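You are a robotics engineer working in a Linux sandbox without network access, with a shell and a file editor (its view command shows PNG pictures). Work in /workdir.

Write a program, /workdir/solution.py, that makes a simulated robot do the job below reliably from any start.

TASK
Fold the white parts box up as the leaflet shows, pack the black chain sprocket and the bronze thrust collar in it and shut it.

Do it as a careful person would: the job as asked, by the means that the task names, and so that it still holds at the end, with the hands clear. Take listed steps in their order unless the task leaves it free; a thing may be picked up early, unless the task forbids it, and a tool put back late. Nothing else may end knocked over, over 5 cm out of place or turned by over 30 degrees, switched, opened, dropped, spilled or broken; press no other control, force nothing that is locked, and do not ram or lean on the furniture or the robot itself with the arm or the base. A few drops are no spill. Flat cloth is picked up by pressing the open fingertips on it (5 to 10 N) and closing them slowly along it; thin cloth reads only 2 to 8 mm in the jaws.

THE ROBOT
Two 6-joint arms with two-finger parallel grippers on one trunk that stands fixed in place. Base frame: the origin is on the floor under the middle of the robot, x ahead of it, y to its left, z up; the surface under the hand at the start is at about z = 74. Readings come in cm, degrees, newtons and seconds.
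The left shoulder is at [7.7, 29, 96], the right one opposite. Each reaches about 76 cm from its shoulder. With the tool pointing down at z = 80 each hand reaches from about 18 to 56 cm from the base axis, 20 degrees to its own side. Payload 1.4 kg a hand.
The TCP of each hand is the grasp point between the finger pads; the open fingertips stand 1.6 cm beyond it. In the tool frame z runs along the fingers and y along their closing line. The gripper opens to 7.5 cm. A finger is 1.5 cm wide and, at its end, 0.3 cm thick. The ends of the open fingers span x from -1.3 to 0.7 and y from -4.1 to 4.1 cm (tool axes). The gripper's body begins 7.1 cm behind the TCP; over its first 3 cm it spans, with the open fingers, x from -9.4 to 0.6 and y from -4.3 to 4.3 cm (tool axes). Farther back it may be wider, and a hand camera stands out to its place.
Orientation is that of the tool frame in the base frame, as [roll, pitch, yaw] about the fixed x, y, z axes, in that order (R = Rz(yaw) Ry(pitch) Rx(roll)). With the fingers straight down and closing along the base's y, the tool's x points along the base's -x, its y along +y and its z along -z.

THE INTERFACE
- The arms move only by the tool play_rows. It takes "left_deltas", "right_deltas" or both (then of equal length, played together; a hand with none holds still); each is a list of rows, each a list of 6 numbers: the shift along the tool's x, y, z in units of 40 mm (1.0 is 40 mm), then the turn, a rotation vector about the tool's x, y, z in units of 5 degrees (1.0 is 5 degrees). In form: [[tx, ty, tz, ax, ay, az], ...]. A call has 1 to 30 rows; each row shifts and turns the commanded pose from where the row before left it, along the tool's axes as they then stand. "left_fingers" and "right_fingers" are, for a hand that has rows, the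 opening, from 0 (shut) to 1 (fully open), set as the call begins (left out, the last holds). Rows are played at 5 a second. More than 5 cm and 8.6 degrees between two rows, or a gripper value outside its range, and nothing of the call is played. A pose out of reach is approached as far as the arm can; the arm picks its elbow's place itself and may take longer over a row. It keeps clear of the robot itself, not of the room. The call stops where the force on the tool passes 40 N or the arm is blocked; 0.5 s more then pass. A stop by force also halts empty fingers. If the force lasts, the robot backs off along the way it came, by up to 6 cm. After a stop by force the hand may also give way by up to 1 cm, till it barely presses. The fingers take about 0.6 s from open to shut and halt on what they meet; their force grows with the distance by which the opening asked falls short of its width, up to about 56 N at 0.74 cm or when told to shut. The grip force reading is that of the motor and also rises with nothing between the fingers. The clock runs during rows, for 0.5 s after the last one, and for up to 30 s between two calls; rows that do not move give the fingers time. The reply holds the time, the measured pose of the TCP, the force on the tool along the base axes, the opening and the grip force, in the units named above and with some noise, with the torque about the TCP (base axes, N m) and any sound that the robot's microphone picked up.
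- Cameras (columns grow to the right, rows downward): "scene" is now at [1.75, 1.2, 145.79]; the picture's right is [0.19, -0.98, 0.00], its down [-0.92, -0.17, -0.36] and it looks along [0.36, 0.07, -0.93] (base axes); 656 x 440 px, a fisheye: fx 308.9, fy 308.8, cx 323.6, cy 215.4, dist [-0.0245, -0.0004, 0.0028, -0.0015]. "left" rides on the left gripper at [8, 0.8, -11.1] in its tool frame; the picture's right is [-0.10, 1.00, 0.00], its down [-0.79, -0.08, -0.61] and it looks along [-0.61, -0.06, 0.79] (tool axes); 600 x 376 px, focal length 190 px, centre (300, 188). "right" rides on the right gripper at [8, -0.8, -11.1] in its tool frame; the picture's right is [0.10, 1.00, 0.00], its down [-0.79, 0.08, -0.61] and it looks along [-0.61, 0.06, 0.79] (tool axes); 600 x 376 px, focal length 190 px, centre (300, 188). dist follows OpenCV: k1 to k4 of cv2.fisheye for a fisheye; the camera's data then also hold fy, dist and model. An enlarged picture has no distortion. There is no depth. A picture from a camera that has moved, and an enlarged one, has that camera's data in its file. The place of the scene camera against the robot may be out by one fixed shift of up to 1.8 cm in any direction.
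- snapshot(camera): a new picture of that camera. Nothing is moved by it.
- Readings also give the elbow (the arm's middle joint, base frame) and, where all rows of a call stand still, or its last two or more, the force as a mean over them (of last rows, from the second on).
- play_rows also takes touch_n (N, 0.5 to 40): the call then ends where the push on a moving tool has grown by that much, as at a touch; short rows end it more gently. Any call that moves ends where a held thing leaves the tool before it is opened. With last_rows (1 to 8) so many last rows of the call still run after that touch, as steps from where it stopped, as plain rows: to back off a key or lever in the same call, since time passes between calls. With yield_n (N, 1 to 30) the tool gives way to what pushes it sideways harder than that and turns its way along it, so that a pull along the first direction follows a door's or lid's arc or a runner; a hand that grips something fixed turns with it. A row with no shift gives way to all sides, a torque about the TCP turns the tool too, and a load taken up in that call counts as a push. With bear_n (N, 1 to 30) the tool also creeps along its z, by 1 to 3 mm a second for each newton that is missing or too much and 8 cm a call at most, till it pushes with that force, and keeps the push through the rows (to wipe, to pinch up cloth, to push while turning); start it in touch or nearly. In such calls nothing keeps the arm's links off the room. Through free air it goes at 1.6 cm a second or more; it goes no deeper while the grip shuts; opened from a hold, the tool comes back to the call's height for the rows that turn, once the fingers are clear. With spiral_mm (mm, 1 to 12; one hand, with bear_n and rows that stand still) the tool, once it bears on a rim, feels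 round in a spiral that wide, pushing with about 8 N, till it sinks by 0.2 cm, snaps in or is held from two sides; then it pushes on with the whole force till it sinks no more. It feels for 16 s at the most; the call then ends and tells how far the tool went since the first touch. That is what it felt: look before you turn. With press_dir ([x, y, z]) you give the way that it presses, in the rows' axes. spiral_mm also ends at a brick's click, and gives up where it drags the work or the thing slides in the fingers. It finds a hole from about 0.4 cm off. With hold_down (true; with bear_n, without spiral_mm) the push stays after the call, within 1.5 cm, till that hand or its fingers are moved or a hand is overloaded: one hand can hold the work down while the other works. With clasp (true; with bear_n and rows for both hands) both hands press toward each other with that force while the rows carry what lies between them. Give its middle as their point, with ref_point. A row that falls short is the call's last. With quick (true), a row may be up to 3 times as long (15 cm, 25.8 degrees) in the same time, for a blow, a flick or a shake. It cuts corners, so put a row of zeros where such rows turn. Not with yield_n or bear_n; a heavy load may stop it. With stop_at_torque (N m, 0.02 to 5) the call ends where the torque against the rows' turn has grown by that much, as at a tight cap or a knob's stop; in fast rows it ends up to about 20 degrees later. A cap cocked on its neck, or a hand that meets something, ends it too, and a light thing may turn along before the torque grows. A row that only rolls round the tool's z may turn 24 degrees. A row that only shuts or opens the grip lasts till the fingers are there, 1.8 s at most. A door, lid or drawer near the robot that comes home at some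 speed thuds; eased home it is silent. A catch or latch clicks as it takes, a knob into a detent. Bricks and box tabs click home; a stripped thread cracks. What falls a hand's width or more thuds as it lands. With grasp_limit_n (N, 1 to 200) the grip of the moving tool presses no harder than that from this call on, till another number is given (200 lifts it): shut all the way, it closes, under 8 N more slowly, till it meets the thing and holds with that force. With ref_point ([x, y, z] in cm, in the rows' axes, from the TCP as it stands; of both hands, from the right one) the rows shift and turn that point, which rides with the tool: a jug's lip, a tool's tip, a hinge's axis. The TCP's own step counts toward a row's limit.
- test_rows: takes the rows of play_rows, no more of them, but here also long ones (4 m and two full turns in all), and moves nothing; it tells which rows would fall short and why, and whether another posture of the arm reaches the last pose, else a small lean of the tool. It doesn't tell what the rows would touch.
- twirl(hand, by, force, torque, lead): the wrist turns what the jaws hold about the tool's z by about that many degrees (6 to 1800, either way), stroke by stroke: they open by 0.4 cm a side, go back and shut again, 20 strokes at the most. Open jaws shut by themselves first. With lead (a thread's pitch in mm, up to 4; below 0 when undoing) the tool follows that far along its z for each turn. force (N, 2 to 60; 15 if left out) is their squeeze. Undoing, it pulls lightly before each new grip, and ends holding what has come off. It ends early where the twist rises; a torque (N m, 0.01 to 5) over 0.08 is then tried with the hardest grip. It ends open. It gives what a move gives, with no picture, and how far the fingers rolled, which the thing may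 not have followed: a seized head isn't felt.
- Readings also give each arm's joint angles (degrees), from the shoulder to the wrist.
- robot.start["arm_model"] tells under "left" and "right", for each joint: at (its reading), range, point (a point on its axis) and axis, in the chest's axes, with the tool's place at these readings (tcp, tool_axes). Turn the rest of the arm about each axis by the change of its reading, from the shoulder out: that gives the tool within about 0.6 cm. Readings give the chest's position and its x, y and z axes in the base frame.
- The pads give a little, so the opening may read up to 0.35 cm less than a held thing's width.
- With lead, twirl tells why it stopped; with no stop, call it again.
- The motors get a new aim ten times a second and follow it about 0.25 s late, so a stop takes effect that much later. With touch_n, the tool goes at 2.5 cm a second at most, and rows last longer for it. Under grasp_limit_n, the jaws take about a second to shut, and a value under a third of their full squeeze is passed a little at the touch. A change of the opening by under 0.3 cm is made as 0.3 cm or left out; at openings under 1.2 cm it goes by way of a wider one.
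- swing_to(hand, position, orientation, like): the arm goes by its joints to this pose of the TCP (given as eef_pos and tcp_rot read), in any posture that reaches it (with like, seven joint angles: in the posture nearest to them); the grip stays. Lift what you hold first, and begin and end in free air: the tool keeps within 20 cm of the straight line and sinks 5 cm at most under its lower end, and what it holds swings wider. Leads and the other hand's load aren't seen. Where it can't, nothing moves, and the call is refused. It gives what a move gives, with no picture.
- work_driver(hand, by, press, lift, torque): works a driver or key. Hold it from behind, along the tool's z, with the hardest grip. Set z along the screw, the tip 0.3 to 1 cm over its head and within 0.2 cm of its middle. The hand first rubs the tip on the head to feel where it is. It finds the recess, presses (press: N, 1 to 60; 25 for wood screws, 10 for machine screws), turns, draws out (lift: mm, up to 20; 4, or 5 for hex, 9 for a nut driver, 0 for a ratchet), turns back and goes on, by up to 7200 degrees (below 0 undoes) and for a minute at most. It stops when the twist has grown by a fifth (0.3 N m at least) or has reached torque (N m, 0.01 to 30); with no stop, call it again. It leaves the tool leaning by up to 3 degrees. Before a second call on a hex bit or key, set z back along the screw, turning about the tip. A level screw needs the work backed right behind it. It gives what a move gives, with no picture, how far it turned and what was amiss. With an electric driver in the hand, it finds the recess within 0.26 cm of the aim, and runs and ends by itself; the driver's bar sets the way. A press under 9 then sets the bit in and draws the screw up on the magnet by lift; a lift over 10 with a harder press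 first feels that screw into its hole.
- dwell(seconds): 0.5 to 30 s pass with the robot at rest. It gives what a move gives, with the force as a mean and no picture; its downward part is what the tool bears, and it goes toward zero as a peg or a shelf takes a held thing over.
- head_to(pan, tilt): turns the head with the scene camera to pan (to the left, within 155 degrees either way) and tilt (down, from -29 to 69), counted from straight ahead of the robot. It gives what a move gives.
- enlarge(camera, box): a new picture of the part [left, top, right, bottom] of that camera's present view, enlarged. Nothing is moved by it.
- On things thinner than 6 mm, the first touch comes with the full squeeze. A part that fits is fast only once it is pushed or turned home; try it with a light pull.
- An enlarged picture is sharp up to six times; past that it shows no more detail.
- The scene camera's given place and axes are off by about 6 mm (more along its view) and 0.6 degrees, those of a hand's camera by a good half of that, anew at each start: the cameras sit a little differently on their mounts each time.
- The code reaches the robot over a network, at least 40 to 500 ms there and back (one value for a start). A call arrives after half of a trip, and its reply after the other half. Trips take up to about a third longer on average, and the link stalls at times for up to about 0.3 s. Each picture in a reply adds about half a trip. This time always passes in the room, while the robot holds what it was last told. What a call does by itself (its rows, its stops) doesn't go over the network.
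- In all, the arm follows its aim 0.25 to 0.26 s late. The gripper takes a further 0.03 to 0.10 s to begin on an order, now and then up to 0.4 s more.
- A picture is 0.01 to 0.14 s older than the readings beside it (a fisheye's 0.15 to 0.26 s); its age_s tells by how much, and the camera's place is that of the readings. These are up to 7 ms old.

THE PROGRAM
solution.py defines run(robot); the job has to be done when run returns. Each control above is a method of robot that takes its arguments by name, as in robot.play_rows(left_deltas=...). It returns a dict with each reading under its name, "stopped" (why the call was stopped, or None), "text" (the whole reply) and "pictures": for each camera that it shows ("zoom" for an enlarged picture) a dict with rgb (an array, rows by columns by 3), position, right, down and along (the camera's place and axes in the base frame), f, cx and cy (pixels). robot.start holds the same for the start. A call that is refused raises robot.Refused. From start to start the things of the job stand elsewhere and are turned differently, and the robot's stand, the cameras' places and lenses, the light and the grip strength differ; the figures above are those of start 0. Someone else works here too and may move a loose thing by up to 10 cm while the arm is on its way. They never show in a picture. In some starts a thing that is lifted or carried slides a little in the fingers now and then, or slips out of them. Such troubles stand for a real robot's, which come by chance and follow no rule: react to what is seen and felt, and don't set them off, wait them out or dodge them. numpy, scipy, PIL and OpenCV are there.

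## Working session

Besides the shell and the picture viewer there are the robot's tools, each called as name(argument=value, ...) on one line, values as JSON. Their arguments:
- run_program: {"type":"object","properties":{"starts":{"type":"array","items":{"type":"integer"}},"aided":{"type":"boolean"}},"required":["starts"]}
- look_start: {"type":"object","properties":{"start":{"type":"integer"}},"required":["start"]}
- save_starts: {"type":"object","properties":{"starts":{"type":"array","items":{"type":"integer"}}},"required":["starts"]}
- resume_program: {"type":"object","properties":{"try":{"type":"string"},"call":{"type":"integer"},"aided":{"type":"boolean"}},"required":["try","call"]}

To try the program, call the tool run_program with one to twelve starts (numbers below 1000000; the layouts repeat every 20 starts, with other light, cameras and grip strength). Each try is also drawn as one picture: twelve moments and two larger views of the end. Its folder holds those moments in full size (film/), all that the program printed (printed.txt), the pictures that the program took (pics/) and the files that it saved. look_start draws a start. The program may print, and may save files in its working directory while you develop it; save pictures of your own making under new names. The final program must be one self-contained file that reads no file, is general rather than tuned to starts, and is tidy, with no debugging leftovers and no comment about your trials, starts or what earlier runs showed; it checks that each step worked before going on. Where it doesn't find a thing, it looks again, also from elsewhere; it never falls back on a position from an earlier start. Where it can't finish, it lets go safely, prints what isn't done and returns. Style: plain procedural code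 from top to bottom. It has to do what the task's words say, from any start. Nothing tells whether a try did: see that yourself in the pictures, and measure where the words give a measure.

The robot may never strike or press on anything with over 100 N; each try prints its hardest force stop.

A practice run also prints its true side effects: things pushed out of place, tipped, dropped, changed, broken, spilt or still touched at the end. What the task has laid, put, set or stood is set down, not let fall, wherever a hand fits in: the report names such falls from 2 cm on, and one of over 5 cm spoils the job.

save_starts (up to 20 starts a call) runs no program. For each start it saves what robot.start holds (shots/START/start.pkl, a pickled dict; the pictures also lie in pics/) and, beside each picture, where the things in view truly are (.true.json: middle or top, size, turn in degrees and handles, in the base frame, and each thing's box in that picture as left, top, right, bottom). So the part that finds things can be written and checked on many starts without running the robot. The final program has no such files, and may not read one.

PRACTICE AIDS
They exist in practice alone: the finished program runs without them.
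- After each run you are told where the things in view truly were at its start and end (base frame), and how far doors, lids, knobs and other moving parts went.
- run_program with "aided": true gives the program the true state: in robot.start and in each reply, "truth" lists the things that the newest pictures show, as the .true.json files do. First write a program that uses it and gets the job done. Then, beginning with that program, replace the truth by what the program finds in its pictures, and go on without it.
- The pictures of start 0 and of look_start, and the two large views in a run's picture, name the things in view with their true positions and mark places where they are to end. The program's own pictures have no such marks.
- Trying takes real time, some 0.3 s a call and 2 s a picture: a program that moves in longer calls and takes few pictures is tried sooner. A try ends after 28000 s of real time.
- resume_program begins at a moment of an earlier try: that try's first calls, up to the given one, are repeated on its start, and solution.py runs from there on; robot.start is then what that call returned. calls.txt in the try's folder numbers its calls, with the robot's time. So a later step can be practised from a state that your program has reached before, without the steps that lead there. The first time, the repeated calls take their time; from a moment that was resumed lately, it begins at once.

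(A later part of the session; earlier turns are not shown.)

```bash
cd /workdir && ls && ls src dev tmp | head -150 && wc -l src/*.py
```

```text
b.sh
ck.py
dev
dry.py
mont.py
pics
runs
shots
solution.py
src
src_038
src_039
src_041
src_042
src_048
start0
tmp
tr.sh
trace.txt
dev:
col.py
dbg0.py
dbg1.py
k0.py
k1.py
v0.py
x0.py

src:
a_arm.py
b_box.py
c_motion.py
d_vision.py
e_plan.py
f_look.py
g_fold.py
h_two.py
k_pack.py
l_lid.py
m_steps.py
n_main.py
z_run.py

tmp:
a.png
ac.py
all.sh
an.py
an2.py
an3.py
an4.py
an5.py
an6.py
b.png
cal.pkl
cal1.py
cal2.py
dry_0.txt
dry_1.txt
dry_10.txt
dry_11.txt
dry_12.txt
dry_13.txt
dry_14.txt
dry_15.txt
dry_16.txt
dry_17.txt
dry_18.txt
dry_19.txt
dry_2.txt
dry_3.txt
dry_4.txt
dry_5.txt
dry_6.txt
dry_7.txt
dry_8.txt
dry_9.txt
e.py
e1.py
ears.py
f.sh
f1.py
f2.py
fitout.py
g.py
g.sh
g_fold_sweep.py
in1.py
lay.py
lid.py
lid2.py
m0.png
m1.png
new.txt
o1
o2
old.txt
old_fold.py
ops1.py
ops2.py
ops3.py
ops4.py
plate.py
r.py
r1.py
rect.py
room.json
run_lid.py
run_lid2.py
run_lid3.py
run_lid4.py
run_roll.py
s1.py
slot.py
steps.py
sub.py
sv.py
t1.py
t2.py
t3.py
t4.py
t5.py
t6.py
t7.py
top.py
tri.py
v1.py
v2.py
v3.py
v4.py
v5.py
x1.py
z.py
  135 src/a_arm.py
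  100 src/b_box.py
  171 src/c_motion.py
  286 src/d_vision.py
  137 src/e_plan.py
  137 src/f_look.py
  142 src/g_fold.py
  184 src/h_two.py
  134 src/k_pack.py
  166 src/l_lid.py
   17 src/m_steps.py
   34 src/n_main.py
   19 src/z_run.py
 1662 total
```

```bash
cd /workdir && cat src/a_arm.py src/b_box.py src/c_motion.py
```

```text
"""Folds the white parts box, packs the sprocket and the collar in it and shuts it.

Lengths are in cm. The box frame has its origin on the table under the middle of the
box's floor, u across the box, v towards the lid and w up.
"""
from contextlib import suppress
from functools import partial
from itertools import product
from types import SimpleNamespace

import cv2
import numpy as np
from scipy.ndimage import map_coordinates
from scipy.spatial.transform import Rotation

TABLE = 74.0
HANDS = ("left", "right")
S = SimpleNamespace()  # the robot, its arms and the estimate of the scene


class Failed(Exception):
    """A step that can't be finished."""


# ---------------------------------------------------------------- arm geometry

JOINTS = [0, 1, 3, 4, 5, 6]  # the real joints among the seven that are read
OPEN = 7.5


def spin(axis, angle):
    """Rotation about x, y or z (0, 1, 2) by an angle or an array of angles."""
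    R = np.zeros(np.shape(angle) + (3, 3))
    i, j = (axis + 1) % 3, (axis + 2) % 3
    R[..., axis, axis] = 1
    R[..., i, i] = R[..., j, j] = np.cos(angle)
    R[..., j, i] = np.sin(angle)
    R[..., i, j] = -np.sin(angle)
    return R


def matrix(vector):
    return Rotation.from_rotvec(vector).as_matrix()


def rotvec(R):
    return Rotation.from_matrix(R).as_rotvec()


def norm(vectors):
    return np.linalg.norm(vectors, axis=-1)


def make_arm(start, hand):
    """Link lengths and joint ranges from the robot's own arm model."""
    model = start["arm_model"][hand]
    point, axis = np.array(model["point"])[JOINTS], np.array(model["axis"])[JOINTS]
    at = np.radians(model["at"])[JOINTS]
    wrist = point[5] + (point[4] - point[5]) @ axis[5] * axis[5]
    fore = point[3] - point[2]
    return SimpleNamespace(
        hand=hand,
        loaded=False,
        sign=axis[0, 2],
        base=np.r_[point[0, :2], point[1, 2]] + np.round(start["chest position"], 1),
        links=np.array([norm((point[1] - point[0])[:2]), norm(point[2] - point[1]),
                        norm(fore), norm(wrist - point[3])]),
        bend=at[1] + at[2] - np.arctan2(norm(fore[:2]), fore[2]),
        wrist=np.array(model["tool_axes"]) @ (wrist - model["tcp"]),
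        limits=np.radians(model["range"])[JOINTS])


def forward(arm, q):
    """The joints' points and axes, the TCP and the tool's axes for joint angles q (..., 6)."""
    q1, q2, q3, q4, q5, q6 = np.moveaxis(q, -1, 0)
    plane = spin(2, arm.sign * q1)
    points = [arm.base + 0 * plane[..., 0]]
    for length, pitch in zip(arm.links, (np.pi / 2, q2, q2 + q3 - arm.bend, q2 + q3 + q4)):
        points.append(points[-1] + length * (plane @ spin(1, pitch))[..., 2])
    pitched = plane @ spin(1, q2 + q3 + q4)
    R = pitched @ spin(0, arm.sign * (q5 - np.pi / 2)) @ spin(2, arm.sign * q6)
    axes = [arm.sign * plane[..., 2], plane[..., 1], plane[..., 1], plane[..., 1],
            arm.sign * pitched[..., 0], arm.sign * R[..., 2]]
    return np.stack(points + points[-1:], -2), np.stack(axes, -2), points[-1] - R @ arm.wrist, R


def inverse(arm, p, R):
    """Joint angles for TCP poses, without regard to the joints' ranges."""
    shoulder, upper, fore, drop = arm.links
    W = p + R @ arm.wrist - arm.base
    azimuth = np.arctan2(W[..., 1], W[..., 0])
    M = spin(2, -azimuth) @ R
    pitch = np.arctan2(M[..., 0, 2], M[..., 2, 2]) % (2 * np.pi)
    r = norm(W[..., :2]) - shoulder - drop * np.sin(pitch)
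    z = W[..., 2] - drop * np.cos(pitch)
    elbow = np.arccos(np.clip((r * r + z * z - upper ** 2 - fore ** 2) / (2 * upper * fore), -1, 1))
    q2 = np.arctan2(r, z) - np.arctan2(fore * np.sin(elbow), upper + fore * np.cos(elbow))
    q3 = elbow + arm.bend
    return np.stack([arm.sign * azimuth, q2, q3, pitch - q2 - q3,
                     np.pi / 2 - arm.sign * np.arcsin(M[..., 1, 2]),
                     arm.sign * np.arctan2(M[..., 1, 0], M[..., 1, 1])], -1)


def slack(arm, q):
    """How far (degrees) the joints are from their stops and the elbow from being stretched."""
    room = np.minimum(q - arm.limits[:, 0], arm.limits[:, 1] - q).min(-1)
    return np.degrees(np.minimum(room, q[..., 2] - arm.bend - 0.25))


def sag(arm, q):
    """By how much the links hang off the motors' angles under their weight."""
    points, axes, p, R = forward(arm, q)
    tool = p + R @ [-4.4, 0, -10]
    loads = np.stack([tool, points[..., 3, :], tool, tool, tool, tool], -2)
    torque = (np.cross(loads - points, [0, 0, -0.01]) * axes).sum(-1)
    return np.radians([0, 3, 0, 8.5, 6, 0]) * torque


def balls(arm, q, opening):
    """Spheres (x, y, z, radius) that fill out the gripper, the wrist and the arm."""
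    finger = [(0.05, 0.12, 1.2, 0.45), (0.1, 0.3, -1, 0.6), (-2, 0.3, -1, 0.6), (-0.2, 0.6, -3.5, 0.9),
              (-2.2, 0.6, -3.5, 0.9), (-4.2, 0.6, -3.5, 0.9), (-0.5, 1.2, -6, 1.2), (-3.2, 1.2, -6, 1.2),
              (-5.8, 1.2, -6, 1.2), (-8.4, 1.2, -6.4, 1.2)]
    tool = [(x, side * (opening / 2 + y), z, r) for x, y, z, r in finger for side in (1, -1)]
    tool += [(x, y, -8.6, 1.5) for x in (-8.2, -5.7, -3.2, -0.7) for y in (-3.4, 0, 3.4)]
    tool += [(-4.4, 0, z, 3.2) for z in (-11, -14, -17)]
    tool = np.array(tool + [(8.7, 0, -12, 1.8), (1.5, 0, -12.3, 0.6), (4.5, 0, -12.3, 0.6)])
    points, axes, p, R = forward(arm, q)
    shoulder, elbow, knuckle, wrist = np.moveaxis(points[..., 1:5, :], -2, 0)
    centres = [wrist - 2.4 * arm.sign * axes[..., 4, :], (wrist + knuckle) / 2]
    centres += [elbow + (knuckle - elbow) * t for t in np.linspace(0, 1, 7)]
    centres += [shoulder + (elbow - shoulder) * t for t in (0.3, 0.5, 0.7, 0.85)]
    centres = np.concatenate([p[..., None, :] + tool[:, :3] @ np.swapaxes(R, -1, -2),
                              np.stack(centres, -2)], -2)
    return centres, np.r_[tool[:, 3], 3.0, 3.0, [3.5] * 11]


# ---------------------------------------------------------------- the blank

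HALF_CARD = 0.15


def mirrored(half):
    return half + [(-u, v) for u, v in reversed(half)]


def make_panels():
    """Each panel: its parent, a point on its crease, the way it lies from there, its outline."""
    panels = {
        "floor": (None, (0, 0), (0, 1), mirrored([(7.65, -7.65), (7.65, 7.65)])),
        "front": ("floor", (0, -7.65), (0, -1), mirrored([(7.82, -13.19), (7.82, -7.65)])),
        "top": ("front", (0, -13.19), (0, -1), mirrored([(7.45, -13.84), (7.45, -13.19)])),
        "inner": ("top", (0, -13.84), (0, -1), mirrored([(7.1, -19.2), (7.42, -13.84)])),
        "back": ("floor", (0, 7.65), (0, 1), mirrored([(7.66, 7.65), (7.66, 13.14)])),
        "lid": ("back", (0, 13.14), (0, 1), mirrored([(7.25, 13.14), (7.25, 27.49)])),
        "flap": ("lid", (0, 27.49), (0, 1), mirrored([(6.76, 27.49), (5.56, 32.2)]))}
    side = [(7.65, -7.35), (13.17, -7.35), (13.17, 7.35), (7.65, 7.35)]
    ear = [(8.0, 7.35), (12.98, 7.35), (12.98, 11.33), (11.98, 13.35), (8.0, 13.35)]
    wing = [(7.22, 13.84), (8.14, 14.04), (9.23, 14.77), (10.57, 16.43), (11.9, 19.0), (11.9, 25.05),
            (7.22, 26.89)]
    for s in (-1, 1):
        panels["side", s] = ("floor", (s * 7.65, 0), (s, 0), np.array(side)[::s] * (s, 1))
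        panels["wing", s] = ("lid", (s * 7.22, 0), (s, 0), np.array(wing)[::s] * (s, 1))
        for t in (-1, 1):
            panels["ear", s, t] = (("side", s), (0, t * 7.35), (0, t), np.array(ear)[::s * t] * (s, t))
    return panels


PANELS = make_panels()
NAMES = list(PANELS)


def lineage(name):
    return [] if name is None else [name] + lineage(PANELS[name][0])


MOVES = np.array([[crease in lineage(name) for crease in NAMES] for name in NAMES])


def list_edges(step=0.5):
    """Points along the floor's slots, both rims of all cut edges and the creases; their normals and panels."""
    points, normals = [], []
    for s in (-1, 1):
        points += [(s * u, -7 - 0.24 * t, HALF_CARD) for u in np.arange(2.8, 5.7, step) for t in (-1, 1)]
        normals += [(0, t, 0) for _ in np.arange(2.8, 5.7, step) for t in (-1, 1)]
        points += [(s * 4.2 - 1.8 * t, -7, HALF_CARD) for t in (-1, 1)] * 4
        normals += [(t, 0, 0) for t in (-1, 1)] * 4
    owners = [0] * len(points)
    for k, (name, (_, _, _, outline)) in enumerate(PANELS.items()):
        creases = [PANELS[other][1:3] for other in NAMES[1:] if name in (other, PANELS[other][0])]
        for a, b in zip(np.array(outline), np.roll(outline, -1, axis=0)):
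            length = norm(b - a)
            folded = any(max(abs((a - at) @ out), abs((b - at) @ out)) < 0.1 for at, out in creases)
            count = int(length / step / (1 + 0.5 * folded)) * (length > 1)
            for t in (np.arange(count) + 0.8) / (count + 0.6):
                u, v = a + (b - a) * t
                tab = name == "inner" and v < -19.19 and 2.2 < abs(u) < 6.1
                if not tab or 2.8 < abs(u) < 5.5:
                    for w in (0,) if folded else (HALF_CARD, -HALF_CARD):
                        points.append((u, v - 0.3 * tab, w))
                        normals.append(((b - a)[1] / length, (a - b)[0] / length, 0))
                        owners.append(k)
    return np.array(points), np.array(normals), np.array(owners)


EDGE, EDGE_OUT, EDGE_PANEL = list_edges()
EDGE_FOLDED = EDGE[:, 2] == 0

# The estimate: the box's x, y and yaw, its creases' angles, each arm's joint offsets and camera
# mount, the scene camera's mount, and the play of the joints in the newest picture.
POSE = slice(0, 3)
CREASES = slice(3, 17)
MOUNT = {"left": slice(17, 29), "right": slice(29, 41), "scene": slice(41, 47)}
PLAY = slice(47, 53)
SLOT = {name: 2 + k for k, name in enumerate(NAMES)}


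def angle(name):
    return np.degrees(S.x[SLOT[name]])


def panel_frames(x):
    """For each panel, the rotation and shift from the flat blank to the room, and its crease."""
    turns, shifts = [spin(2, x[2])], [np.array([x[0], x[1], TABLE + HALF_CARD])]
    axes, pivots = [np.array([0, 0, 1.0])], [shifts[0]]
    for name in NAMES[1:]:
        parent, at, out, _ = PANELS[name]
        R, t = turns[NAMES.index(parent)], shifts[NAMES.index(parent)]
        at, axis = np.array([*at, 0]), np.array([out[1], -out[0], 0.0])
        fold = spin(int(out[0] != 0), x[SLOT[name]] * axis.sum())
        turns.append(R @ fold)
        shifts.append(t + R @ (at - fold @ at))
        axes.append(R @ axis)
        pivots.append(t + R @ at)
    return np.array(turns), np.array(shifts), np.array(axes), np.array(pivots)


# ---------------------------------------------------------------- moving the arms

LAG_UP = np.radians([0.42, 1.12, 0.85, 1.25, 1.1, 0.9])  # how far friction makes the joints trail
LAG_DOWN = np.radians([0.45, 1.45, 1.05, 1.3, 1.1, 1.0])
BACKLASH = np.array([0.42, 0.08, 0.04, 0.03, 0.13, 0.07])  # the links trail by this share of it again
STIFFNESS = np.array([70, 80, 80, 10, 10, 10]) * 100.0  # N cm per radian
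DOWN = np.diag([-1.0, 1, -1])
TIP = np.array([0.05, 0, 1.6])  # between the fingertips, in the tool frame


def other(arm):
    return S.arms[HANDS[arm.hand == "left"]]


def read(reply):
    """Takes in the readings of a reply."""
    for hand, arm in S.arms.items():
        R = Rotation.from_euler("xyz", reply[hand + "_tcp_rot"], degrees=True).as_matrix()
        arm.q = inverse(arm, np.array(reply[hand + "_eef_pos"]), R)
        arm.opening, arm.felt = reply[hand + "_opening"], np.array(reply[hand + "_force"])
        if reply["stopped"]:
            arm.sent, arm.adrift = arm.q, True
    return reply


def to_room(points, R):
    """Poses in the box frame as poses in the room."""
    turn = spin(2, S.x[2])
    return np.array(points, float) @ turn.T + [S.x[0], S.x[1], TABLE], turn @ R


def to_box(point, R):
    turn = spin(2, S.x[2])
    return (point - [S.x[0], S.x[1], TABLE]) @ turn, turn.T @ R


def aims_for(arm, points, R, at=TIP):
    """The joint readings at which the tool's point `at` truly is at these poses in the room."""
    q = inverse(arm, points - R @ at, R)
    return q - S.x[MOUNT[arm.hand]][:6] - sag(arm, q)


def pose_at(arm, aim, at=TIP):
    _, _, p, R = forward(arm, link_angles(arm, aim, 0, S.x))
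    return p + R @ at, R


def where(arm, at=TIP):
    """Where a point of the tool is now, in the box frame."""
    _, _, p, R = forward(arm, link_angles(arm, arm.q, arm.sent - arm.q, S.x))
    return (p + R @ at - [S.x[0], S.x[1], TABLE]) @ spin(2, S.x[2])


def straight(start, poses, speed, turn_speed):
    """A pose for each row along straight lines from start through these poses."""
    points, turns = [], []
    for (p0, R0), (p1, R1) in zip([start] + poses, poses):
        turn = rotvec(R0.T @ R1)
        count = int(max(norm(p1 - p0) / speed, np.degrees(norm(turn)) / turn_speed) * 5) + 1
        shares = np.arange(1, count + 1)[:, None] / count
        points.append(p0 + (p1 - p0) * shares)
        turns.append(R0 @ matrix(turn * shares))
    return np.concatenate(points), np.concatenate(turns)


def play(arm, aims, opening=None, force=None, at=TIP, **options):
    """Runs the joints through these aims, leading them by their lag and by the force to be given."""
    if slack(arm, np.array(aims)).min() < -2:
        raise Failed(f"a pose is out of the {arm.hand} arm's reach")
    start_force = arm.force
    arm.force = start_force if force is None else spin(2, S.x[2]) @ force
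    rows, (_, _, p0, R0) = [], forward(arm, arm.sent)
    for k, aim in enumerate(aims):
        points, axes, p, R = forward(arm, aim)
        push = start_force + (arm.force - start_force) * (k + 1) / len(aims)
        give = np.cross(axes, p + R @ at - points) @ push / STIFFNESS
        arm.lag = np.clip(arm.lag + 12 * (aim - arm.aim), -LAG_DOWN, LAG_UP)
        arm.aim, arm.sent = aim, np.clip(aim + arm.lag * (1 + BACKLASH) + give, *arm.limits.T)
        for p1, R1 in zip(*straight((p0, R0), [forward(arm, arm.sent)[2:]], 24, 42)):
            rows.append(np.r_[(p1 - p0) @ R0 / 4, np.degrees(rotvec(R0.T @ R1)) / 5].tolist())
            p0, R0 = p1, R1
    if opening is not None:
        options = {arm.hand + "_fingers": float(np.clip(opening / OPEN, 0, 1)), "grasp_limit_n": 200, **options}
    for k in range(0, len(rows), 30):
        reply = read(S.robot.play_rows(**{arm.hand + "_deltas": rows[k:k + 30]}, **options))
        S.heard += reply["text"]
        if reply["stopped"] or "out of reach" in reply["text"]:
            arm.sent = arm.q
            arrived = norm(pose_at(arm, arm.q)[0] - pose_at(arm, arm.aim)[0]) < 1.6
            if arrived and "blocked" in str(reply["stopped"]) and norm(start_force) + norm(arm.force) > 3:
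                return  # a pressing hand counts as blocked
            arm.aim, arm.force = arm.q, np.zeros(3)
            raise Failed(f"the {arm.hand} hand stopped short: {reply['stopped'] or 'out of reach'}")


def move(arm, poses, at=TIP, speed=8, turn_speed=30, rows=0, **options):
    """Takes the tool's point `at` through poses of the box frame, in at least so many rows."""
    way = straight(pose_at(arm, arm.aim, at), [to_room(*pose) for pose in poses], speed, turn_speed)
    aims = list(aims_for(arm, *way, at))
    play(arm, aims + aims[-1:] * max(1, int(rows) - len(aims)), at=at, **options)


def swing(arm, aim):
    """Goes there by the robot's own means, which also sets the commanded pose anew."""
    _, _, p, R = forward(arm, aim)
    try:
        read(S.robot.swing_to(hand=arm.hand, position=p.tolist(), like=np.insert(np.degrees(aim), 2, 0).tolist(),
                              orientation=Rotation.from_matrix(R).as_euler("xyz", degrees=True).tolist()))
    except S.robot.Refused as refusal:
        raise Failed(f"the {arm.hand} arm finds no way: {refusal}") from refusal
    arm.sent, arm.aim, arm.force, arm.adrift = aim, arm.q, np.zeros(3), False
    arm.lag = np.clip(aim - arm.q, -LAG_DOWN, LAG_UP)


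def glide(arm, aim, **options):
    """Goes there through free air, all joints turning evenly; the arm draws back where something is in its way."""
    distance = norm(forward(arm, aim)[2] - forward(arm, arm.aim)[2])
    shares = np.linspace(0, 1, int(max(distance / 4, np.degrees(abs(aim - arm.aim).max()) / 7)) + 2)[1:, None]
    bows = np.arange(4)[:, None, None] * np.sin(np.pi * shares) * np.radians([0, -9, 6, 1, 0, 0])
    paths = arm.aim + (aim - arm.aim) * shares + bows
    centres, radii = balls(arm, paths, OPEN)
    ease = np.minimum((room_gap(centres) - radii).min(2), slack(arm, paths))
    path = paths[np.argmax(np.minimum(ease, 2).sum(1) - 0.3 * np.arange(4))]
    play(arm, list(path) + [aim], force=np.zeros(3), **options)


def pointing(heading, lean=0, towards=0):
    """The tool pointing down, its camera towards heading, its top leaning that way (degrees)."""
    axis = spin(2, np.radians(towards))[:, 1]
    return matrix(axis * np.radians(lean)) @ spin(2, np.radians(heading + 180)) @ DOWN


def rise(arm, height):
    """Lifts the fingertips straight up to that height over the table, if they are lower."""
    point, R = pose_at(arm, arm.aim)
    if point[2] < TABLE + height - 0.5:
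        aims = aims_for(arm, *straight((point, R), [(np.r_[point[:2], TABLE + height], R)], 12, 30))
        play(arm, list(np.clip(aims, *(arm.limits + [0.03, -0.03]).T)), force=np.zeros(3))


def parked(arm, wrist):
    """The joints with the hand out of the way at its own side, the last one at this angle."""
    return np.r_[inverse(arm, np.array([27, -38 * arm.sign, 99.0]), DOWN)[:5], wrist]


def park(arm):
    if norm(parked(arm, arm.aim[5]) - arm.aim) > 0.1:
        rise(arm, S.safe_height)
        glide(arm, parked(arm, arm.aim[5]))


def travel(arm, point, R, opening, alone=True):
    """Takes a hand over the box's walls to a pose above them."""
    goal = aims_for(arm, *to_room(point, R))
    if alone:
        park(other(arm))
    elif abs(goal[5] - arm.aim[5]) > 0.5:
        glide(arm, parked(arm, goal[5]))
    if norm(pose_at(arm, goal)[0] - pose_at(arm, arm.aim)[0]) > 7 or norm(goal - arm.aim) > 0.5:
        rise(arm, S.safe_height)
    glide(arm, goal, opening=opening)
    if arm.adrift:
        swing(arm, goal)


def touch_down(arm, pose, force, **options):
    """Comes down gently on this pose and presses with that force."""
    move(arm, [(pose[0] + [0, 0, 1], pose[1])], **options)
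    move(arm, [pose], speed=1.5, force=[0, 0, -force], rows=6)
```

```bash
cd /workdir && cat src/d_vision.py src/e_plan.py
```

```text
# ---------------------------------------------------------------- seeing the box

def make_view(name, picture):
    """A picture, its camera's data and the state of the arms as it was taken."""
    red, green, blue = np.moveaxis(picture["rgb"].astype(np.float32), 2, 0)
    return SimpleNamespace(
        name=name, rgb=picture["rgb"], dist=picture.get("dist"),
        white=cv2.GaussianBlur(np.maximum(np.minimum(green, blue) - 0.5 * red, 0), (0, 0), 0.6),
        f=np.array([picture["f"], picture.get("fy", picture["f"])]),
        centre=np.array([picture["cx"], picture["cy"]]) - 0.5,
        p=np.array(picture["position"], float),
        R=Rotation.from_matrix(np.array([picture[k] for k in ("right", "down", "along")]).T).as_matrix(),
        arms={arm.hand: (arm.q, arm.sent - arm.q, arm.opening) for arm in S.arms.values()})


def link_angles(arm, q, pull, x):
    """Where the links truly are when the motors read q and are pulled that far further."""
    return q + x[MOUNT[arm.hand]][:6] + sag(arm, q) - BACKLASH * np.clip(pull, -0.03, 0.03)


def turning(axes, pivots):
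    """Twists (turn, then shift of the origin) of rotations about these lines."""
    return np.c_[axes, np.cross(pivots, axes)]


def shifting(axes):
    return np.c_[0 * axes, axes]


def camera_pose(view, x):
    """The camera's true place and axes, and how each entry of the estimate would move it."""
    twists, mount = np.zeros((len(x), 6)), x[MOUNT[view.name]][-6:]
    if view.name == "scene":
        eye, axes, frame = view.p + mount[:3], matrix(mount[3:]) @ view.R, np.eye(3)
        twists[PLAY] = np.r_[shifting(frame) * 5, turning(frame, eye) * 0.05]
    else:
        arm, (q, pull, _) = S.arms[view.name], view.arms[view.name]
        _, _, p, R = forward(arm, q)
        points, joint_axes, tcp, frame = forward(arm, link_angles(arm, q, pull, x) + x[PLAY])
        eye = tcp + frame @ ((view.p - p) @ R + mount[:3])
        axes = frame @ matrix(mount[3:]) @ R.T @ view.R
        twists[PLAY] = twists[MOUNT[view.name]][:6] = turning(joint_axes, points)
    twists[MOUNT[view.name]][-6:] = np.r_[shifting(frame.T), turning(frame.T, eye)]
    return eye, axes, twists


def project(view, eye, axes, points):
    x, y, z = np.moveaxis((points - eye) @ axes, -1, 0)
    if view.dist is None:
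        scale = 1 / np.maximum(z, 0.1)
    else:
        r = np.maximum(np.hypot(x, y), 1e-9)
        t = np.arctan2(r, z)
        scale = t * np.polyval([*view.dist[::-1], 1], t * t) / r
    return np.stack([x * scale, y * scale], -1) * view.f + view.centre


def sample(image, pixels):
    return map_coordinates(image, [pixels[..., 1], pixels[..., 0]], order=1, mode="nearest")


def in_plain_view(view, x, eye, points, pixels):
    """Which points lie in the picture and are hidden by neither arm."""
    height, width = view.white.shape
    free = np.all((pixels > 4) & (pixels < [width - 5, height - 5]), -1) & ~behind_fingers(view, pixels)
    rays = (points - eye) / norm(points - eye)[..., None]
    for hand, (q, pull, opening) in view.arms.items():
        if hand != view.name:
            centres, radii = balls(S.arms[hand], link_angles(S.arms[hand], q, pull, x), opening)
            along = np.clip(rays @ (centres - eye).T, 0, norm(points - eye)[..., None])
            free &= np.all(norm(centres - eye) ** 2 - along ** 2 > (radii + 0.8) ** 2, -1)
    return free


def behind_fingers(view, pixels):
    """Which pixels of a hand's camera its own gripper may fill."""
    rows, across = pixels[..., 1], abs(pixels[..., 0] - 300)
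    if view.name == "scene":
        return np.zeros(rows.shape, bool)
    half_width = np.interp(rows, [150, 200, 240, 275, 376], [12, 38, 70, 125, 135])
    opening = view.arms[view.name][2]
    between = (rows < 238) & (across < 6.3 * opening - 8)
    return (rows > 150) & (across < half_width + 9 * opening) & ~between


def panels_on_rays(frames, eye, points, margin):
    """Whether another panel lies before, or behind, each rim point as seen from the eye."""
    before, behind = np.zeros((2, len(points)), bool)
    for k, (R, t) in enumerate(zip(*frames[:2])):
        start, rays = (eye - t) @ R, (points - eye) @ R
        reach = -start[2] / np.where(abs(rays[:, 2]) < 1e-6, 1e-6, rays[:, 2])
        outline = np.array(PANELS[NAMES[k]][3])
        sides = np.roll(outline, -1, axis=0) - outline
        outward = sides[:, ::-1] * [1, -1] / norm(sides)[:, None]
        beyond = (start + rays * reach[:, None])[:, :2] @ outward.T - (outline * outward).sum(1)
        hit = (beyond.max(1) < margin) & (EDGE_PANEL != k) & (reach > 0)
        before |= hit & (reach < 1)
        behind |= hit & (reach >= 1)
    return before, behind


def edges_in_view(view, x, doubtful=()):
    """The rims that should show as steps from white to dark, but for those that doubtful creases move."""
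    frames, (eye, axes, twists) = panel_frames(x), camera_pose(view, x)
    R = frames[0][EDGE_PANEL]
    points = np.einsum("nij,nj->ni", R, EDGE) + frames[1][EDGE_PANEL]
    outward, to_eye = np.einsum("nij,nj->ni", R, EDGE_OUT), (eye - points) / norm(eye - points)[:, None]
    face = R[:, :, 2] * np.sign(np.where(EDGE_FOLDED, (to_eye * R[:, :, 2]).sum(1), EDGE[:, 2]))[:, None]
    face_on, cut_on = (to_eye * face).sum(1), (to_eye * outward).sum(1)
    darkward = outward * face_on[:, None] - face * cut_on[:, None]
    rounded = points + 1.1 * HALF_CARD * darkward * (EDGE_FOLDED / norm(darkward))[:, None]
    pixels = project(view, eye, axes, points)
    slopes = np.stack([project(view, eye, axes, points + 0.01 * e) - pixels for e in np.eye(3)], -1) * 100
    along = np.einsum("nij,nj->ni", slopes, np.cross(face, outward))
    across = along[:, ::-1] * [1, -1] / (norm(along)[:, None] + 1e-9)
    across *= np.sign(np.einsum("ni,nij,nj->n", across, slopes, darkward))[:, None]
    gradient = np.einsum("ni,nij->nj", across, slopes)
    cut_width = -2 * HALF_CARD * (gradient * face).sum(1)
    beside = 2.5 * gradient / (norm(gradient)[:, None] ** 2 + 1e-9)
    hidden = panels_on_rays(frames, eye, rounded, 0.15)[0]
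    covered, backed = panels_on_rays(frames, eye, rounded + beside, 0.15)
    white = (face_on > 0.15) | panels_on_rays(frames, eye, points - beside, -0.15)[1]
    on_table = eye[0] + to_eye[:, 0] * (eye[2] - TABLE) / -np.maximum(to_eye[:, 2], 0.01) > S.table_edge + 2
    clear = ~hidden & ~covered & ~MOVES[:, [NAMES.index(name) for name in doubtful]].any(1)[EDGE_PANEL]
    lit = ~EDGE_FOLDED | (face[:, 2] > 0.5) | (points[:, 2] > TABLE + 5.4)
    outline = clear & (face_on > 0.15) & ~backed & on_table & lit
    seen = (outline | clear & white & (cut_width > 1.5) & ~EDGE_FOLDED) & ((points - eye) @ axes[:, 2] > 2)
    seen &= in_plain_view(view, x, eye, points, pixels)
    box = np.zeros_like(twists)
    box[:2], box[2:17] = shifting(np.eye(3)[:2]), turning(*frames[2:])
    wrench = np.c_[np.cross(points, gradient), gradient]
    jacobian = wrench @ (box - twists).T
    jacobian[:, CREASES] *= MOVES[EDGE_PANEL, 1:]
    return SimpleNamespace(seen=seen, outline=outline, points=points, outward=outward, pixels=pixels,
                           across=across, jacobian=jacobian)


def find_steps(view, pixels, across, reach):
    """The offset and height of the best step from white to dark within reach of each pixel."""
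    half = max(2, int(reach / 2))
    offsets = np.arange(-2 * reach - half, 2 * reach + half + 1) * 0.5
    line, along = pixels[:, None] + across[:, None] * offsets[:, None], across[:, None, ::-1] * [1, -1]
    profiles = np.mean([sample(view.white, line + k * along) for k in (-2, 0, 2)], 0)
    kernel = np.r_[np.ones(half), 0, -np.ones(half)] / half
    steps = np.lib.stride_tricks.sliding_window_view(profiles, len(kernel), axis=1) @ kernel
    offsets = offsets[half:-half]
    best = np.clip((steps * (1 - 0.3 * (offsets / reach) ** 2)).argmax(1), 1, len(offsets) - 2)
    low, peak, high = (steps[np.arange(len(best)), best + k] for k in (-1, 0, 1))
    return offsets[best] + np.clip(0.25 * (low - high) / np.minimum(low - 2 * peak + high, -1e-6), -0.5, 0.5), peak


def fit(view, x, prior, covariance, reaches, doubtful=()):
    """Moves the estimate x until the edges lie on the picture's. Also tells which of them do."""
    trust = np.linalg.inv(covariance)
    for reach in reaches:
        edges = edges_in_view(view, x, doubtful)
        offset, height = find_steps(view, edges.pixels, edges.across, reach)
        found = edges.seen & (height > max(8, 0.3 * np.percentile(np.r_[0, height[edges.seen]], 80)))
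        J, change = edges.jacobian, np.zeros(len(x))
        for scale in np.maximum(0.5, reach * 0.5 * 0.7 ** np.arange(5)):
            weight = 0.15 * found / (1 + ((offset - J @ change) / scale) ** 2) ** 2 / scale ** 2
            information = (J.T * weight) @ J + trust
            change = np.linalg.solve(information, (J.T * weight) @ offset + trust @ (prior - x))
        x = x + change
    return x, np.linalg.inv(information), edges.seen, found & (abs(offset - J @ change) < 1)


def start_estimate(x, y, yaw):
    hand = np.r_[np.radians([2, 2, 2, 2.5, 2.5, 2.5]), 0.35, 0.3, 0.4, np.radians([0.4] * 3)]
    S.x = np.r_[x, y, yaw, np.zeros(50)]
    S.cov = np.diag(np.r_[2, 2, 0.05, [0.002] * 14, hand, hand, [1.2] * 3, [0.012] * 3, [1] * 6] ** 2)


def loosen(slots, spread):
    """Makes the estimate that much less sure of these entries."""
    S.cov[slots, slots] += np.diag(np.broadcast_to(np.square(spread), np.shape(S.x[slots])))


def fingertip_pixel(view, expected):
    """The apex of the dark finger that points up the picture near this pixel, or None."""
    corner = np.round(expected).astype(int) - 16
    patch = view.rgb[corner[1]:corner[1] + 36, corner[0]:corner[0] + 33, 0].astype(np.float32)
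    patch = cv2.GaussianBlur(cv2.resize(patch, None, fx=4, fy=4, interpolation=cv2.INTER_CUBIC), (0, 0), 2)
    finger, ground = np.percentile(patch[-8:], 10), np.median(patch)
    labels = cv2.connectedComponents((patch < (finger + ground) / 2).astype(np.uint8))[1]
    rows, columns = np.nonzero(labels == labels[-1, patch[-1].argmin()])
    if ground < 1.6 * finger or rows.min() < 4 or np.sum(rows == rows.min() + 12) > 28:
        return None
    return corner + (np.array([columns[rows < rows.min() + 5].mean(), rows.min() - 0.5]) - 1.5) / 4


def fit_fingertips(view):
    """Places a hand's camera against its own fingertips."""
    arm, slots = S.arms[view.name], np.r_[MOUNT[view.name]][6:]
    _, _, p, R = forward(arm, link_angles(arm, *view.arms[arm.hand][:2], S.x) + S.x[PLAY])
    for side in (-1, 1):
        tip = p + R @ (APEX * [1, side, 1] + [0, side * arm.opening / 2, 0])
        expected, *moved = [project(view, *camera_pose(view, x)[:2], tip)
                            for x in [S.x, *(S.x + 1e-4 * np.eye(len(S.x))[slots])]]
        found = fingertip_pixel(view, expected)
        if found is not None:
            J = np.zeros((2, len(S.x)))
            J[:, slots] = (moved - expected).T / 1e-4
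            gain = S.cov @ J.T @ np.linalg.inv(J @ S.cov @ J.T + 0.4 ** 2 * np.eye(2))
            S.x, S.cov = S.x + gain @ (found - expected), S.cov - gain @ J @ S.cov


APEX = np.array([0.6, 0.15, 1.6])


def search_pose(view, x, shift, turn, step, doubtful=()):
    """Tries the box in all places this near to x; gives the one where its outline shows best."""
    edges, (eye, axes, _) = edges_in_view(view, x, doubtful), camera_pose(view, x)
    chosen = np.nonzero(edges.outline & ((EDGE_PANEL > 0) | (step < 0.6)))[0][::2]
    rim = edges.points[chosen] - [*x[:2], 0]
    outward = edges.outward[chosen] * np.where(EDGE_PANEL[chosen] > 0, 0.8 * step, 0.24)[:, None]
    rows, columns = np.indices(view.white.shape)
    light = np.pad(np.log(view.white + 5), 1, constant_values=np.nan)
    light[1:-1, 1:-1][behind_fingers(view, np.stack([columns, rows], -1))] = np.nan
    steps = np.arange(-(shift // step), shift // step + 1) * step
    places = np.stack(np.meshgrid(steps, steps, [0]), -1).reshape(-1, 1, 3)
    best, pose = -np.inf, x[POSE]
    for yaw in np.arange(-(turn // (3 * step)), turn // (3 * step) + 1) * 3 * step:
        sides = []
        for side in (-1.3, 1):
            points = (rim + side * outward) @ spin(2, np.radians(yaw)).T + places + [*x[:2], 0]
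            pixels = np.clip(project(view, eye, axes, points) + 1.5, 0, np.array(light.shape[::-1]) - 1).astype(int)
            sides.append(light[pixels[..., 1], pixels[..., 0]])
        score = np.nansum(np.clip(sides[0] - sides[1], -0.2, 0.4) - 0.1, 1) - 0.05 * norm(places[:, 0])
        if score.max() - 0.01 * abs(yaw) > best:
            best, pose = score.max() - 0.01 * abs(yaw), x[POSE] + places[score.argmax(), 0] + [0, 0, np.radians(yaw)]
    return np.r_[pose, x[3:]]


def search_angles(view, x, ranges):
    """Tries these creases at all angles in their ranges; gives the estimate where the edges show best."""
    grid = list(product(*[np.linspace(low, high, int((high - low) / 3) + 1) for low, high in ranges.values()]))
    trials, heights = np.tile(x, (len(grid), 1)), []
    trials[:, [SLOT[name] for name in ranges]] = np.radians(grid)
    for trial in trials:
        edges = edges_in_view(view, trial)
        offset, height = find_steps(view, edges.pixels[edges.seen], edges.across[edges.seen], 3)
        heights.append(height * np.exp(-(offset / 2.5) ** 2))
    full = 0.7 * np.percentile(np.concatenate(heights + [[15]]), 90)
    scores = [np.sum(np.clip(height / full, 0, 1) - 0.4) for height in heights]
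    return trials[np.argmax(scores - 1.5 * abs(trials - x).sum(1))]


def forget(slots, spread):
    S.cov[slots] = S.cov[:, slots] = 0
    loosen(slots, spread)


def match(view, creases, cov, roughly):
    """A new estimate that suits the picture, with the share of the edges that it finds."""
    x, prior, cov = S.x.copy(), S.x.copy(), cov.copy()
    if roughly:
        x = fit(view, search_pose(view, x, 6, 9, 0.75), prior, cov, (16, 12))[0]
    elif cov[0, 0] > 0.5:
        x = search_pose(view, x, min(5, 2 * cov[0, 0] ** 0.5), 100 * cov[2, 2] ** 0.5, 0.5, creases)
    x = fit(view, x, prior, cov, (9, 5, 3), creases)[0]
    for wall in dict.fromkeys(lineage(name)[-2] for name in creases):
        x = search_angles(view, x, {name: creases[name] for name in creases if wall in lineage(name)})
    for slot in map(SLOT.get, creases):
        prior[slot] = x[slot]
        cov[slot] = cov[:, slot] = 0
        cov[slot, slot] = 0.01
    x, cov, seen, good = fit(view, x, prior, cov, (4, 3, 2))
    return SimpleNamespace(x=x, cov=cov, good=good, share=good.sum() / max(seen.sum(), 50))


def see(view, creases, roughly=False):
    """Updates the estimate from a picture; creases gives ranges for those whose angles are in doubt."""
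    S.x[PLAY] = 0
    forget(PLAY, np.radians([0.1, 0.1, 0.1, 0.25, 0.25, 0.25]))
    loosen(CREASES, 0.02 * (S.x[CREASES] > 0.1))
    best = match(view, creases, S.cov, roughly)
    if best.share < 0.8:
        loosen(POSE, [1.5, 1.5, 0.07])
        best = max(best, match(view, creases, S.cov, roughly), key=lambda found: found.share)
    if best.share < (0.55 if angle("front") > 45 else 0.68):
        return False
    S.x, S.cov, S.good, S.share = best.x, best.cov, best.good, best.share
    return True


# ---------------------------------------------------------------- placing the box within the arms' reach

def room_gap(points):
    """Distance from the robot's own base plate, from the leaflet and from the higher bench at the table's end."""
    x, y, z = np.moveaxis(points, -1, 0)
    plate = np.stack([x - 17, z - 86.5], -1)
    plate = norm(np.maximum(plate, 0)) + np.minimum(plate.max(-1), 0)
    along, behind, up = np.moveaxis((points - S.leaflet.foot) @ S.leaflet.axes, -1, 0)
    leaflet = np.max([-behind, abs(along) - S.leaflet.half_width, up - 32], 0) - 0.7
    return np.min([plate, leaflet, np.max([S.table_edge + 26 - x, y - S.table_end - 3, z - 100], 0)], 0)


def parts_gap(points):
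    """Distance from the parts that lie on the table."""
    gaps = [norm(points - [*place, TABLE]) - 2.8 for place in S.parts]
    return np.min(gaps + [np.full(points.shape[:-1], 99)], 0)


def blank_rims(boxes):
    """Points along the blank's edges with the box in each of these places."""
    turns, shifts = panel_frames(np.r_[0, 0, 0, S.x[3:]])[:2]
    rim = (np.einsum("nij,nj->ni", turns[EDGE_PANEL], EDGE) + shifts[EDGE_PANEL])[::8]
    return (spin(2, boxes[:, None, 2]) @ rim[..., None])[..., 0] + np.c_[boxes[:, :2], 0 * boxes[:, 0]][:, None]


def margins(way, boxes):
    """How easily (1 is enough) the arms take a way's poses with the box in each of these places."""
    turn, shift = spin(2, boxes[:, None, 2]), np.c_[boxes[:, :2], np.full(len(boxes), TABLE)][:, None]
    aims = []
    for arm, poses, _ in way.poses:
        points, R = map(np.array, zip(*poses))
        aims.append(aims_for(arm, (turn @ points[..., None])[..., 0] + shift, turn @ R))
    margin = np.min([slack(arm, q).min(1) / 4 for (arm, _, _), q in zip(way.poses, aims)], 0)
    for group in np.array_split(np.nonzero(margin > 0)[0], len(boxes) // 100 + 1):
        if not len(group):
            continue
        bodies = [balls(arm, q[group], opening) for (arm, _, opening), q in zip(way.poses, aims)]
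        gaps = [(np.minimum(room_gap(centres), parts_gap(centres)) - radii).min((1, 2)) for centres, radii in bodies]
        if len(bodies) == 2:
            (a, radii), (b, _) = bodies
            gaps.append((norm(a[:, :, :, None] - b[:, :, None]) - radii[:, None] - radii).min((1, 2, 3)) - 4.5)
        margin[group] = np.minimum(margin[group], np.min(gaps, 0))
    return margin


def blank_margins(boxes):
    """How well (1 is enough) the blank lies on the table and clear of other things in these places."""
    points = blank_rims(boxes)
    height = points[..., 2] - TABLE
    under_plate = np.where(height < 4, 5, 1) * (points[..., 0] < 25)
    gaps = np.minimum(room_gap(points + under_plate[..., None] * [1, 0, 0]), parts_gap(points) - 1.2 - 0.9 * height)
    spine = spin(2, boxes[:, None, 2])[..., :2, :2] @ np.array(mirrored([(6, -14), (6, 24)]))[..., None]
    on_table = spine[..., 0] + boxes[:, None, :2] - [S.table_edge, S.table_end]
    return np.minimum(gaps.min(1), on_table.min((1, 2)))


SLIP = 0.2  # how much farther pressing fingertips go than the blank under them


def walls_up():
    return [s for s in (-1, 1) if angle(("side", s)) > 60]


def ways_to_shift():
    """Holds for moving the box: on a side wall or, while there is none, on its floor."""
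    holds = [(np.array([s * 8, 0, 3.2]), pointing(heading)) for s in walls_up() for heading in (90, 270)]
    holds = holds or [(np.array([0, 0, 0.3]), pointing(heading)) for heading in (0, 90, 180, 270)]
    return [SimpleNamespace(arm=arm, hold=(point, R), ready=(np.r_[point[:2], 9], R),
                            poses=[(arm, [(point, R), (np.r_[point[:2], 9], R)], 6)])
            for arm in S.arms.values() for point, R in holds]


def drag(way, goal):
    """Slides the flat blank there under the open fingertips."""
    shift, press = np.r_[goal[:2] - S.x[:2], 0], 9
    touch_down(way.arm, way.hold, press)
    way.arm.force = 0.6 * press * shift / max(norm(shift), 3) - [0, 0, press]
    S.x[POSE] += (1 + SLIP) * shift
    move(way.arm, [way.hold])
    move(way.arm, [way.hold], force=[0, 0, -press], rows=2)
    move(way.arm, [(way.hold[0] + [0, 0, 0.3], way.hold[1])], force=[0, 0, 0], rows=2)
    S.x[POSE] -= SLIP * shift
    forget(POSE, [2.2, 2.2, 0.1])


def carry(way, goal):
    """Slides and turns the box there by a side wall."""
    move(way.arm, [way.hold], opening=5)
    move(way.arm, [way.hold], opening=0, rows=4, grasp_limit_n=45)
    if way.arm.opening > 1:
        raise Failed("the side wall isn't in the fingers")
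    S.x[POSE] = goal
    move(way.arm, [way.hold], turn_speed=20)
    move(way.arm, [way.hold], opening=4, rows=2)
    forget(POSE, [1.2, 1.2, 0.07])


def station(ways):
    """The best of these ways to do a step, after moving the box to where there is a good one."""
    for moves in range(6):
        here = S.x[None, POSE]
        ease = [margins(way, here)[0] for way in ways]
        if min(max(ease), blank_margins(here)[0] + 1.5) > (1, 0.7, 0.5)[min(moves, 2)] or angle("back") > 40:
            return ways[np.argmax(ease)]
        yaws = S.x[2] + np.radians(np.arange(-48, 49, 8) if walls_up() else 0)
        boxes = np.stack(np.meshgrid(np.arange(26, 47, 1.5), np.arange(-12, 36, 3.0), yaws), -1).reshape(-1, 3)
        boxes = boxes[(blank_margins(boxes) > 0.7) & (blank_margins((boxes + here) / 2) > min(0, *blank_margins(here)))]
        holds = ways_to_shift()
        ends = boxes + (0 if walls_up() else SLIP) * (boxes - here)
        reach = np.array([np.minimum(margins(hold, ends), margins(hold, here)) for hold in holds])
        suited = reach.max(0) > 0.7
        score = 100 * suited - 0.025 * norm(boxes[:, :2] - here[:, :2]) - abs(boxes[:, 2] - here[:, 2])
        for step, weight in zip([ways] + S.next_steps, (1, 0.5, 0.5, 0.5, 0.5)):
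            ease = np.max([margins(way, boxes[suited]) for way in step], 0)
            score[suited] += weight * np.clip(ease, -10 * (step is ways), 2.5)
            suited[suited] = ease > 1.5
        hold = holds[reach[:, score.argmax()].argmax()]
        travel(hold.arm, *hold.ready, OPEN)
        look(hold.arm)
        (carry if walls_up() else drag)(hold, boxes[score.argmax()])
        move(hold.arm, [hold.ready])
        look(hold.arm)
    raise Failed("the box can't be brought within reach")


def arrive(ways):
    """The way to do a step, with its hand over its place and the box seen from there."""
    for _ in range(3):
        last = S.way if S.doubt and any(way is S.way for way in ways) else None
        S.way = way = last or station(ways)
        travel(way.arm, *way.ready, OPEN)
        look(way.arm)
        if margins(way, S.x[None, POSE])[0] > 0.45 or angle("back") > 40:
            return way
    raise Failed("the box doesn't stay within reach")
```

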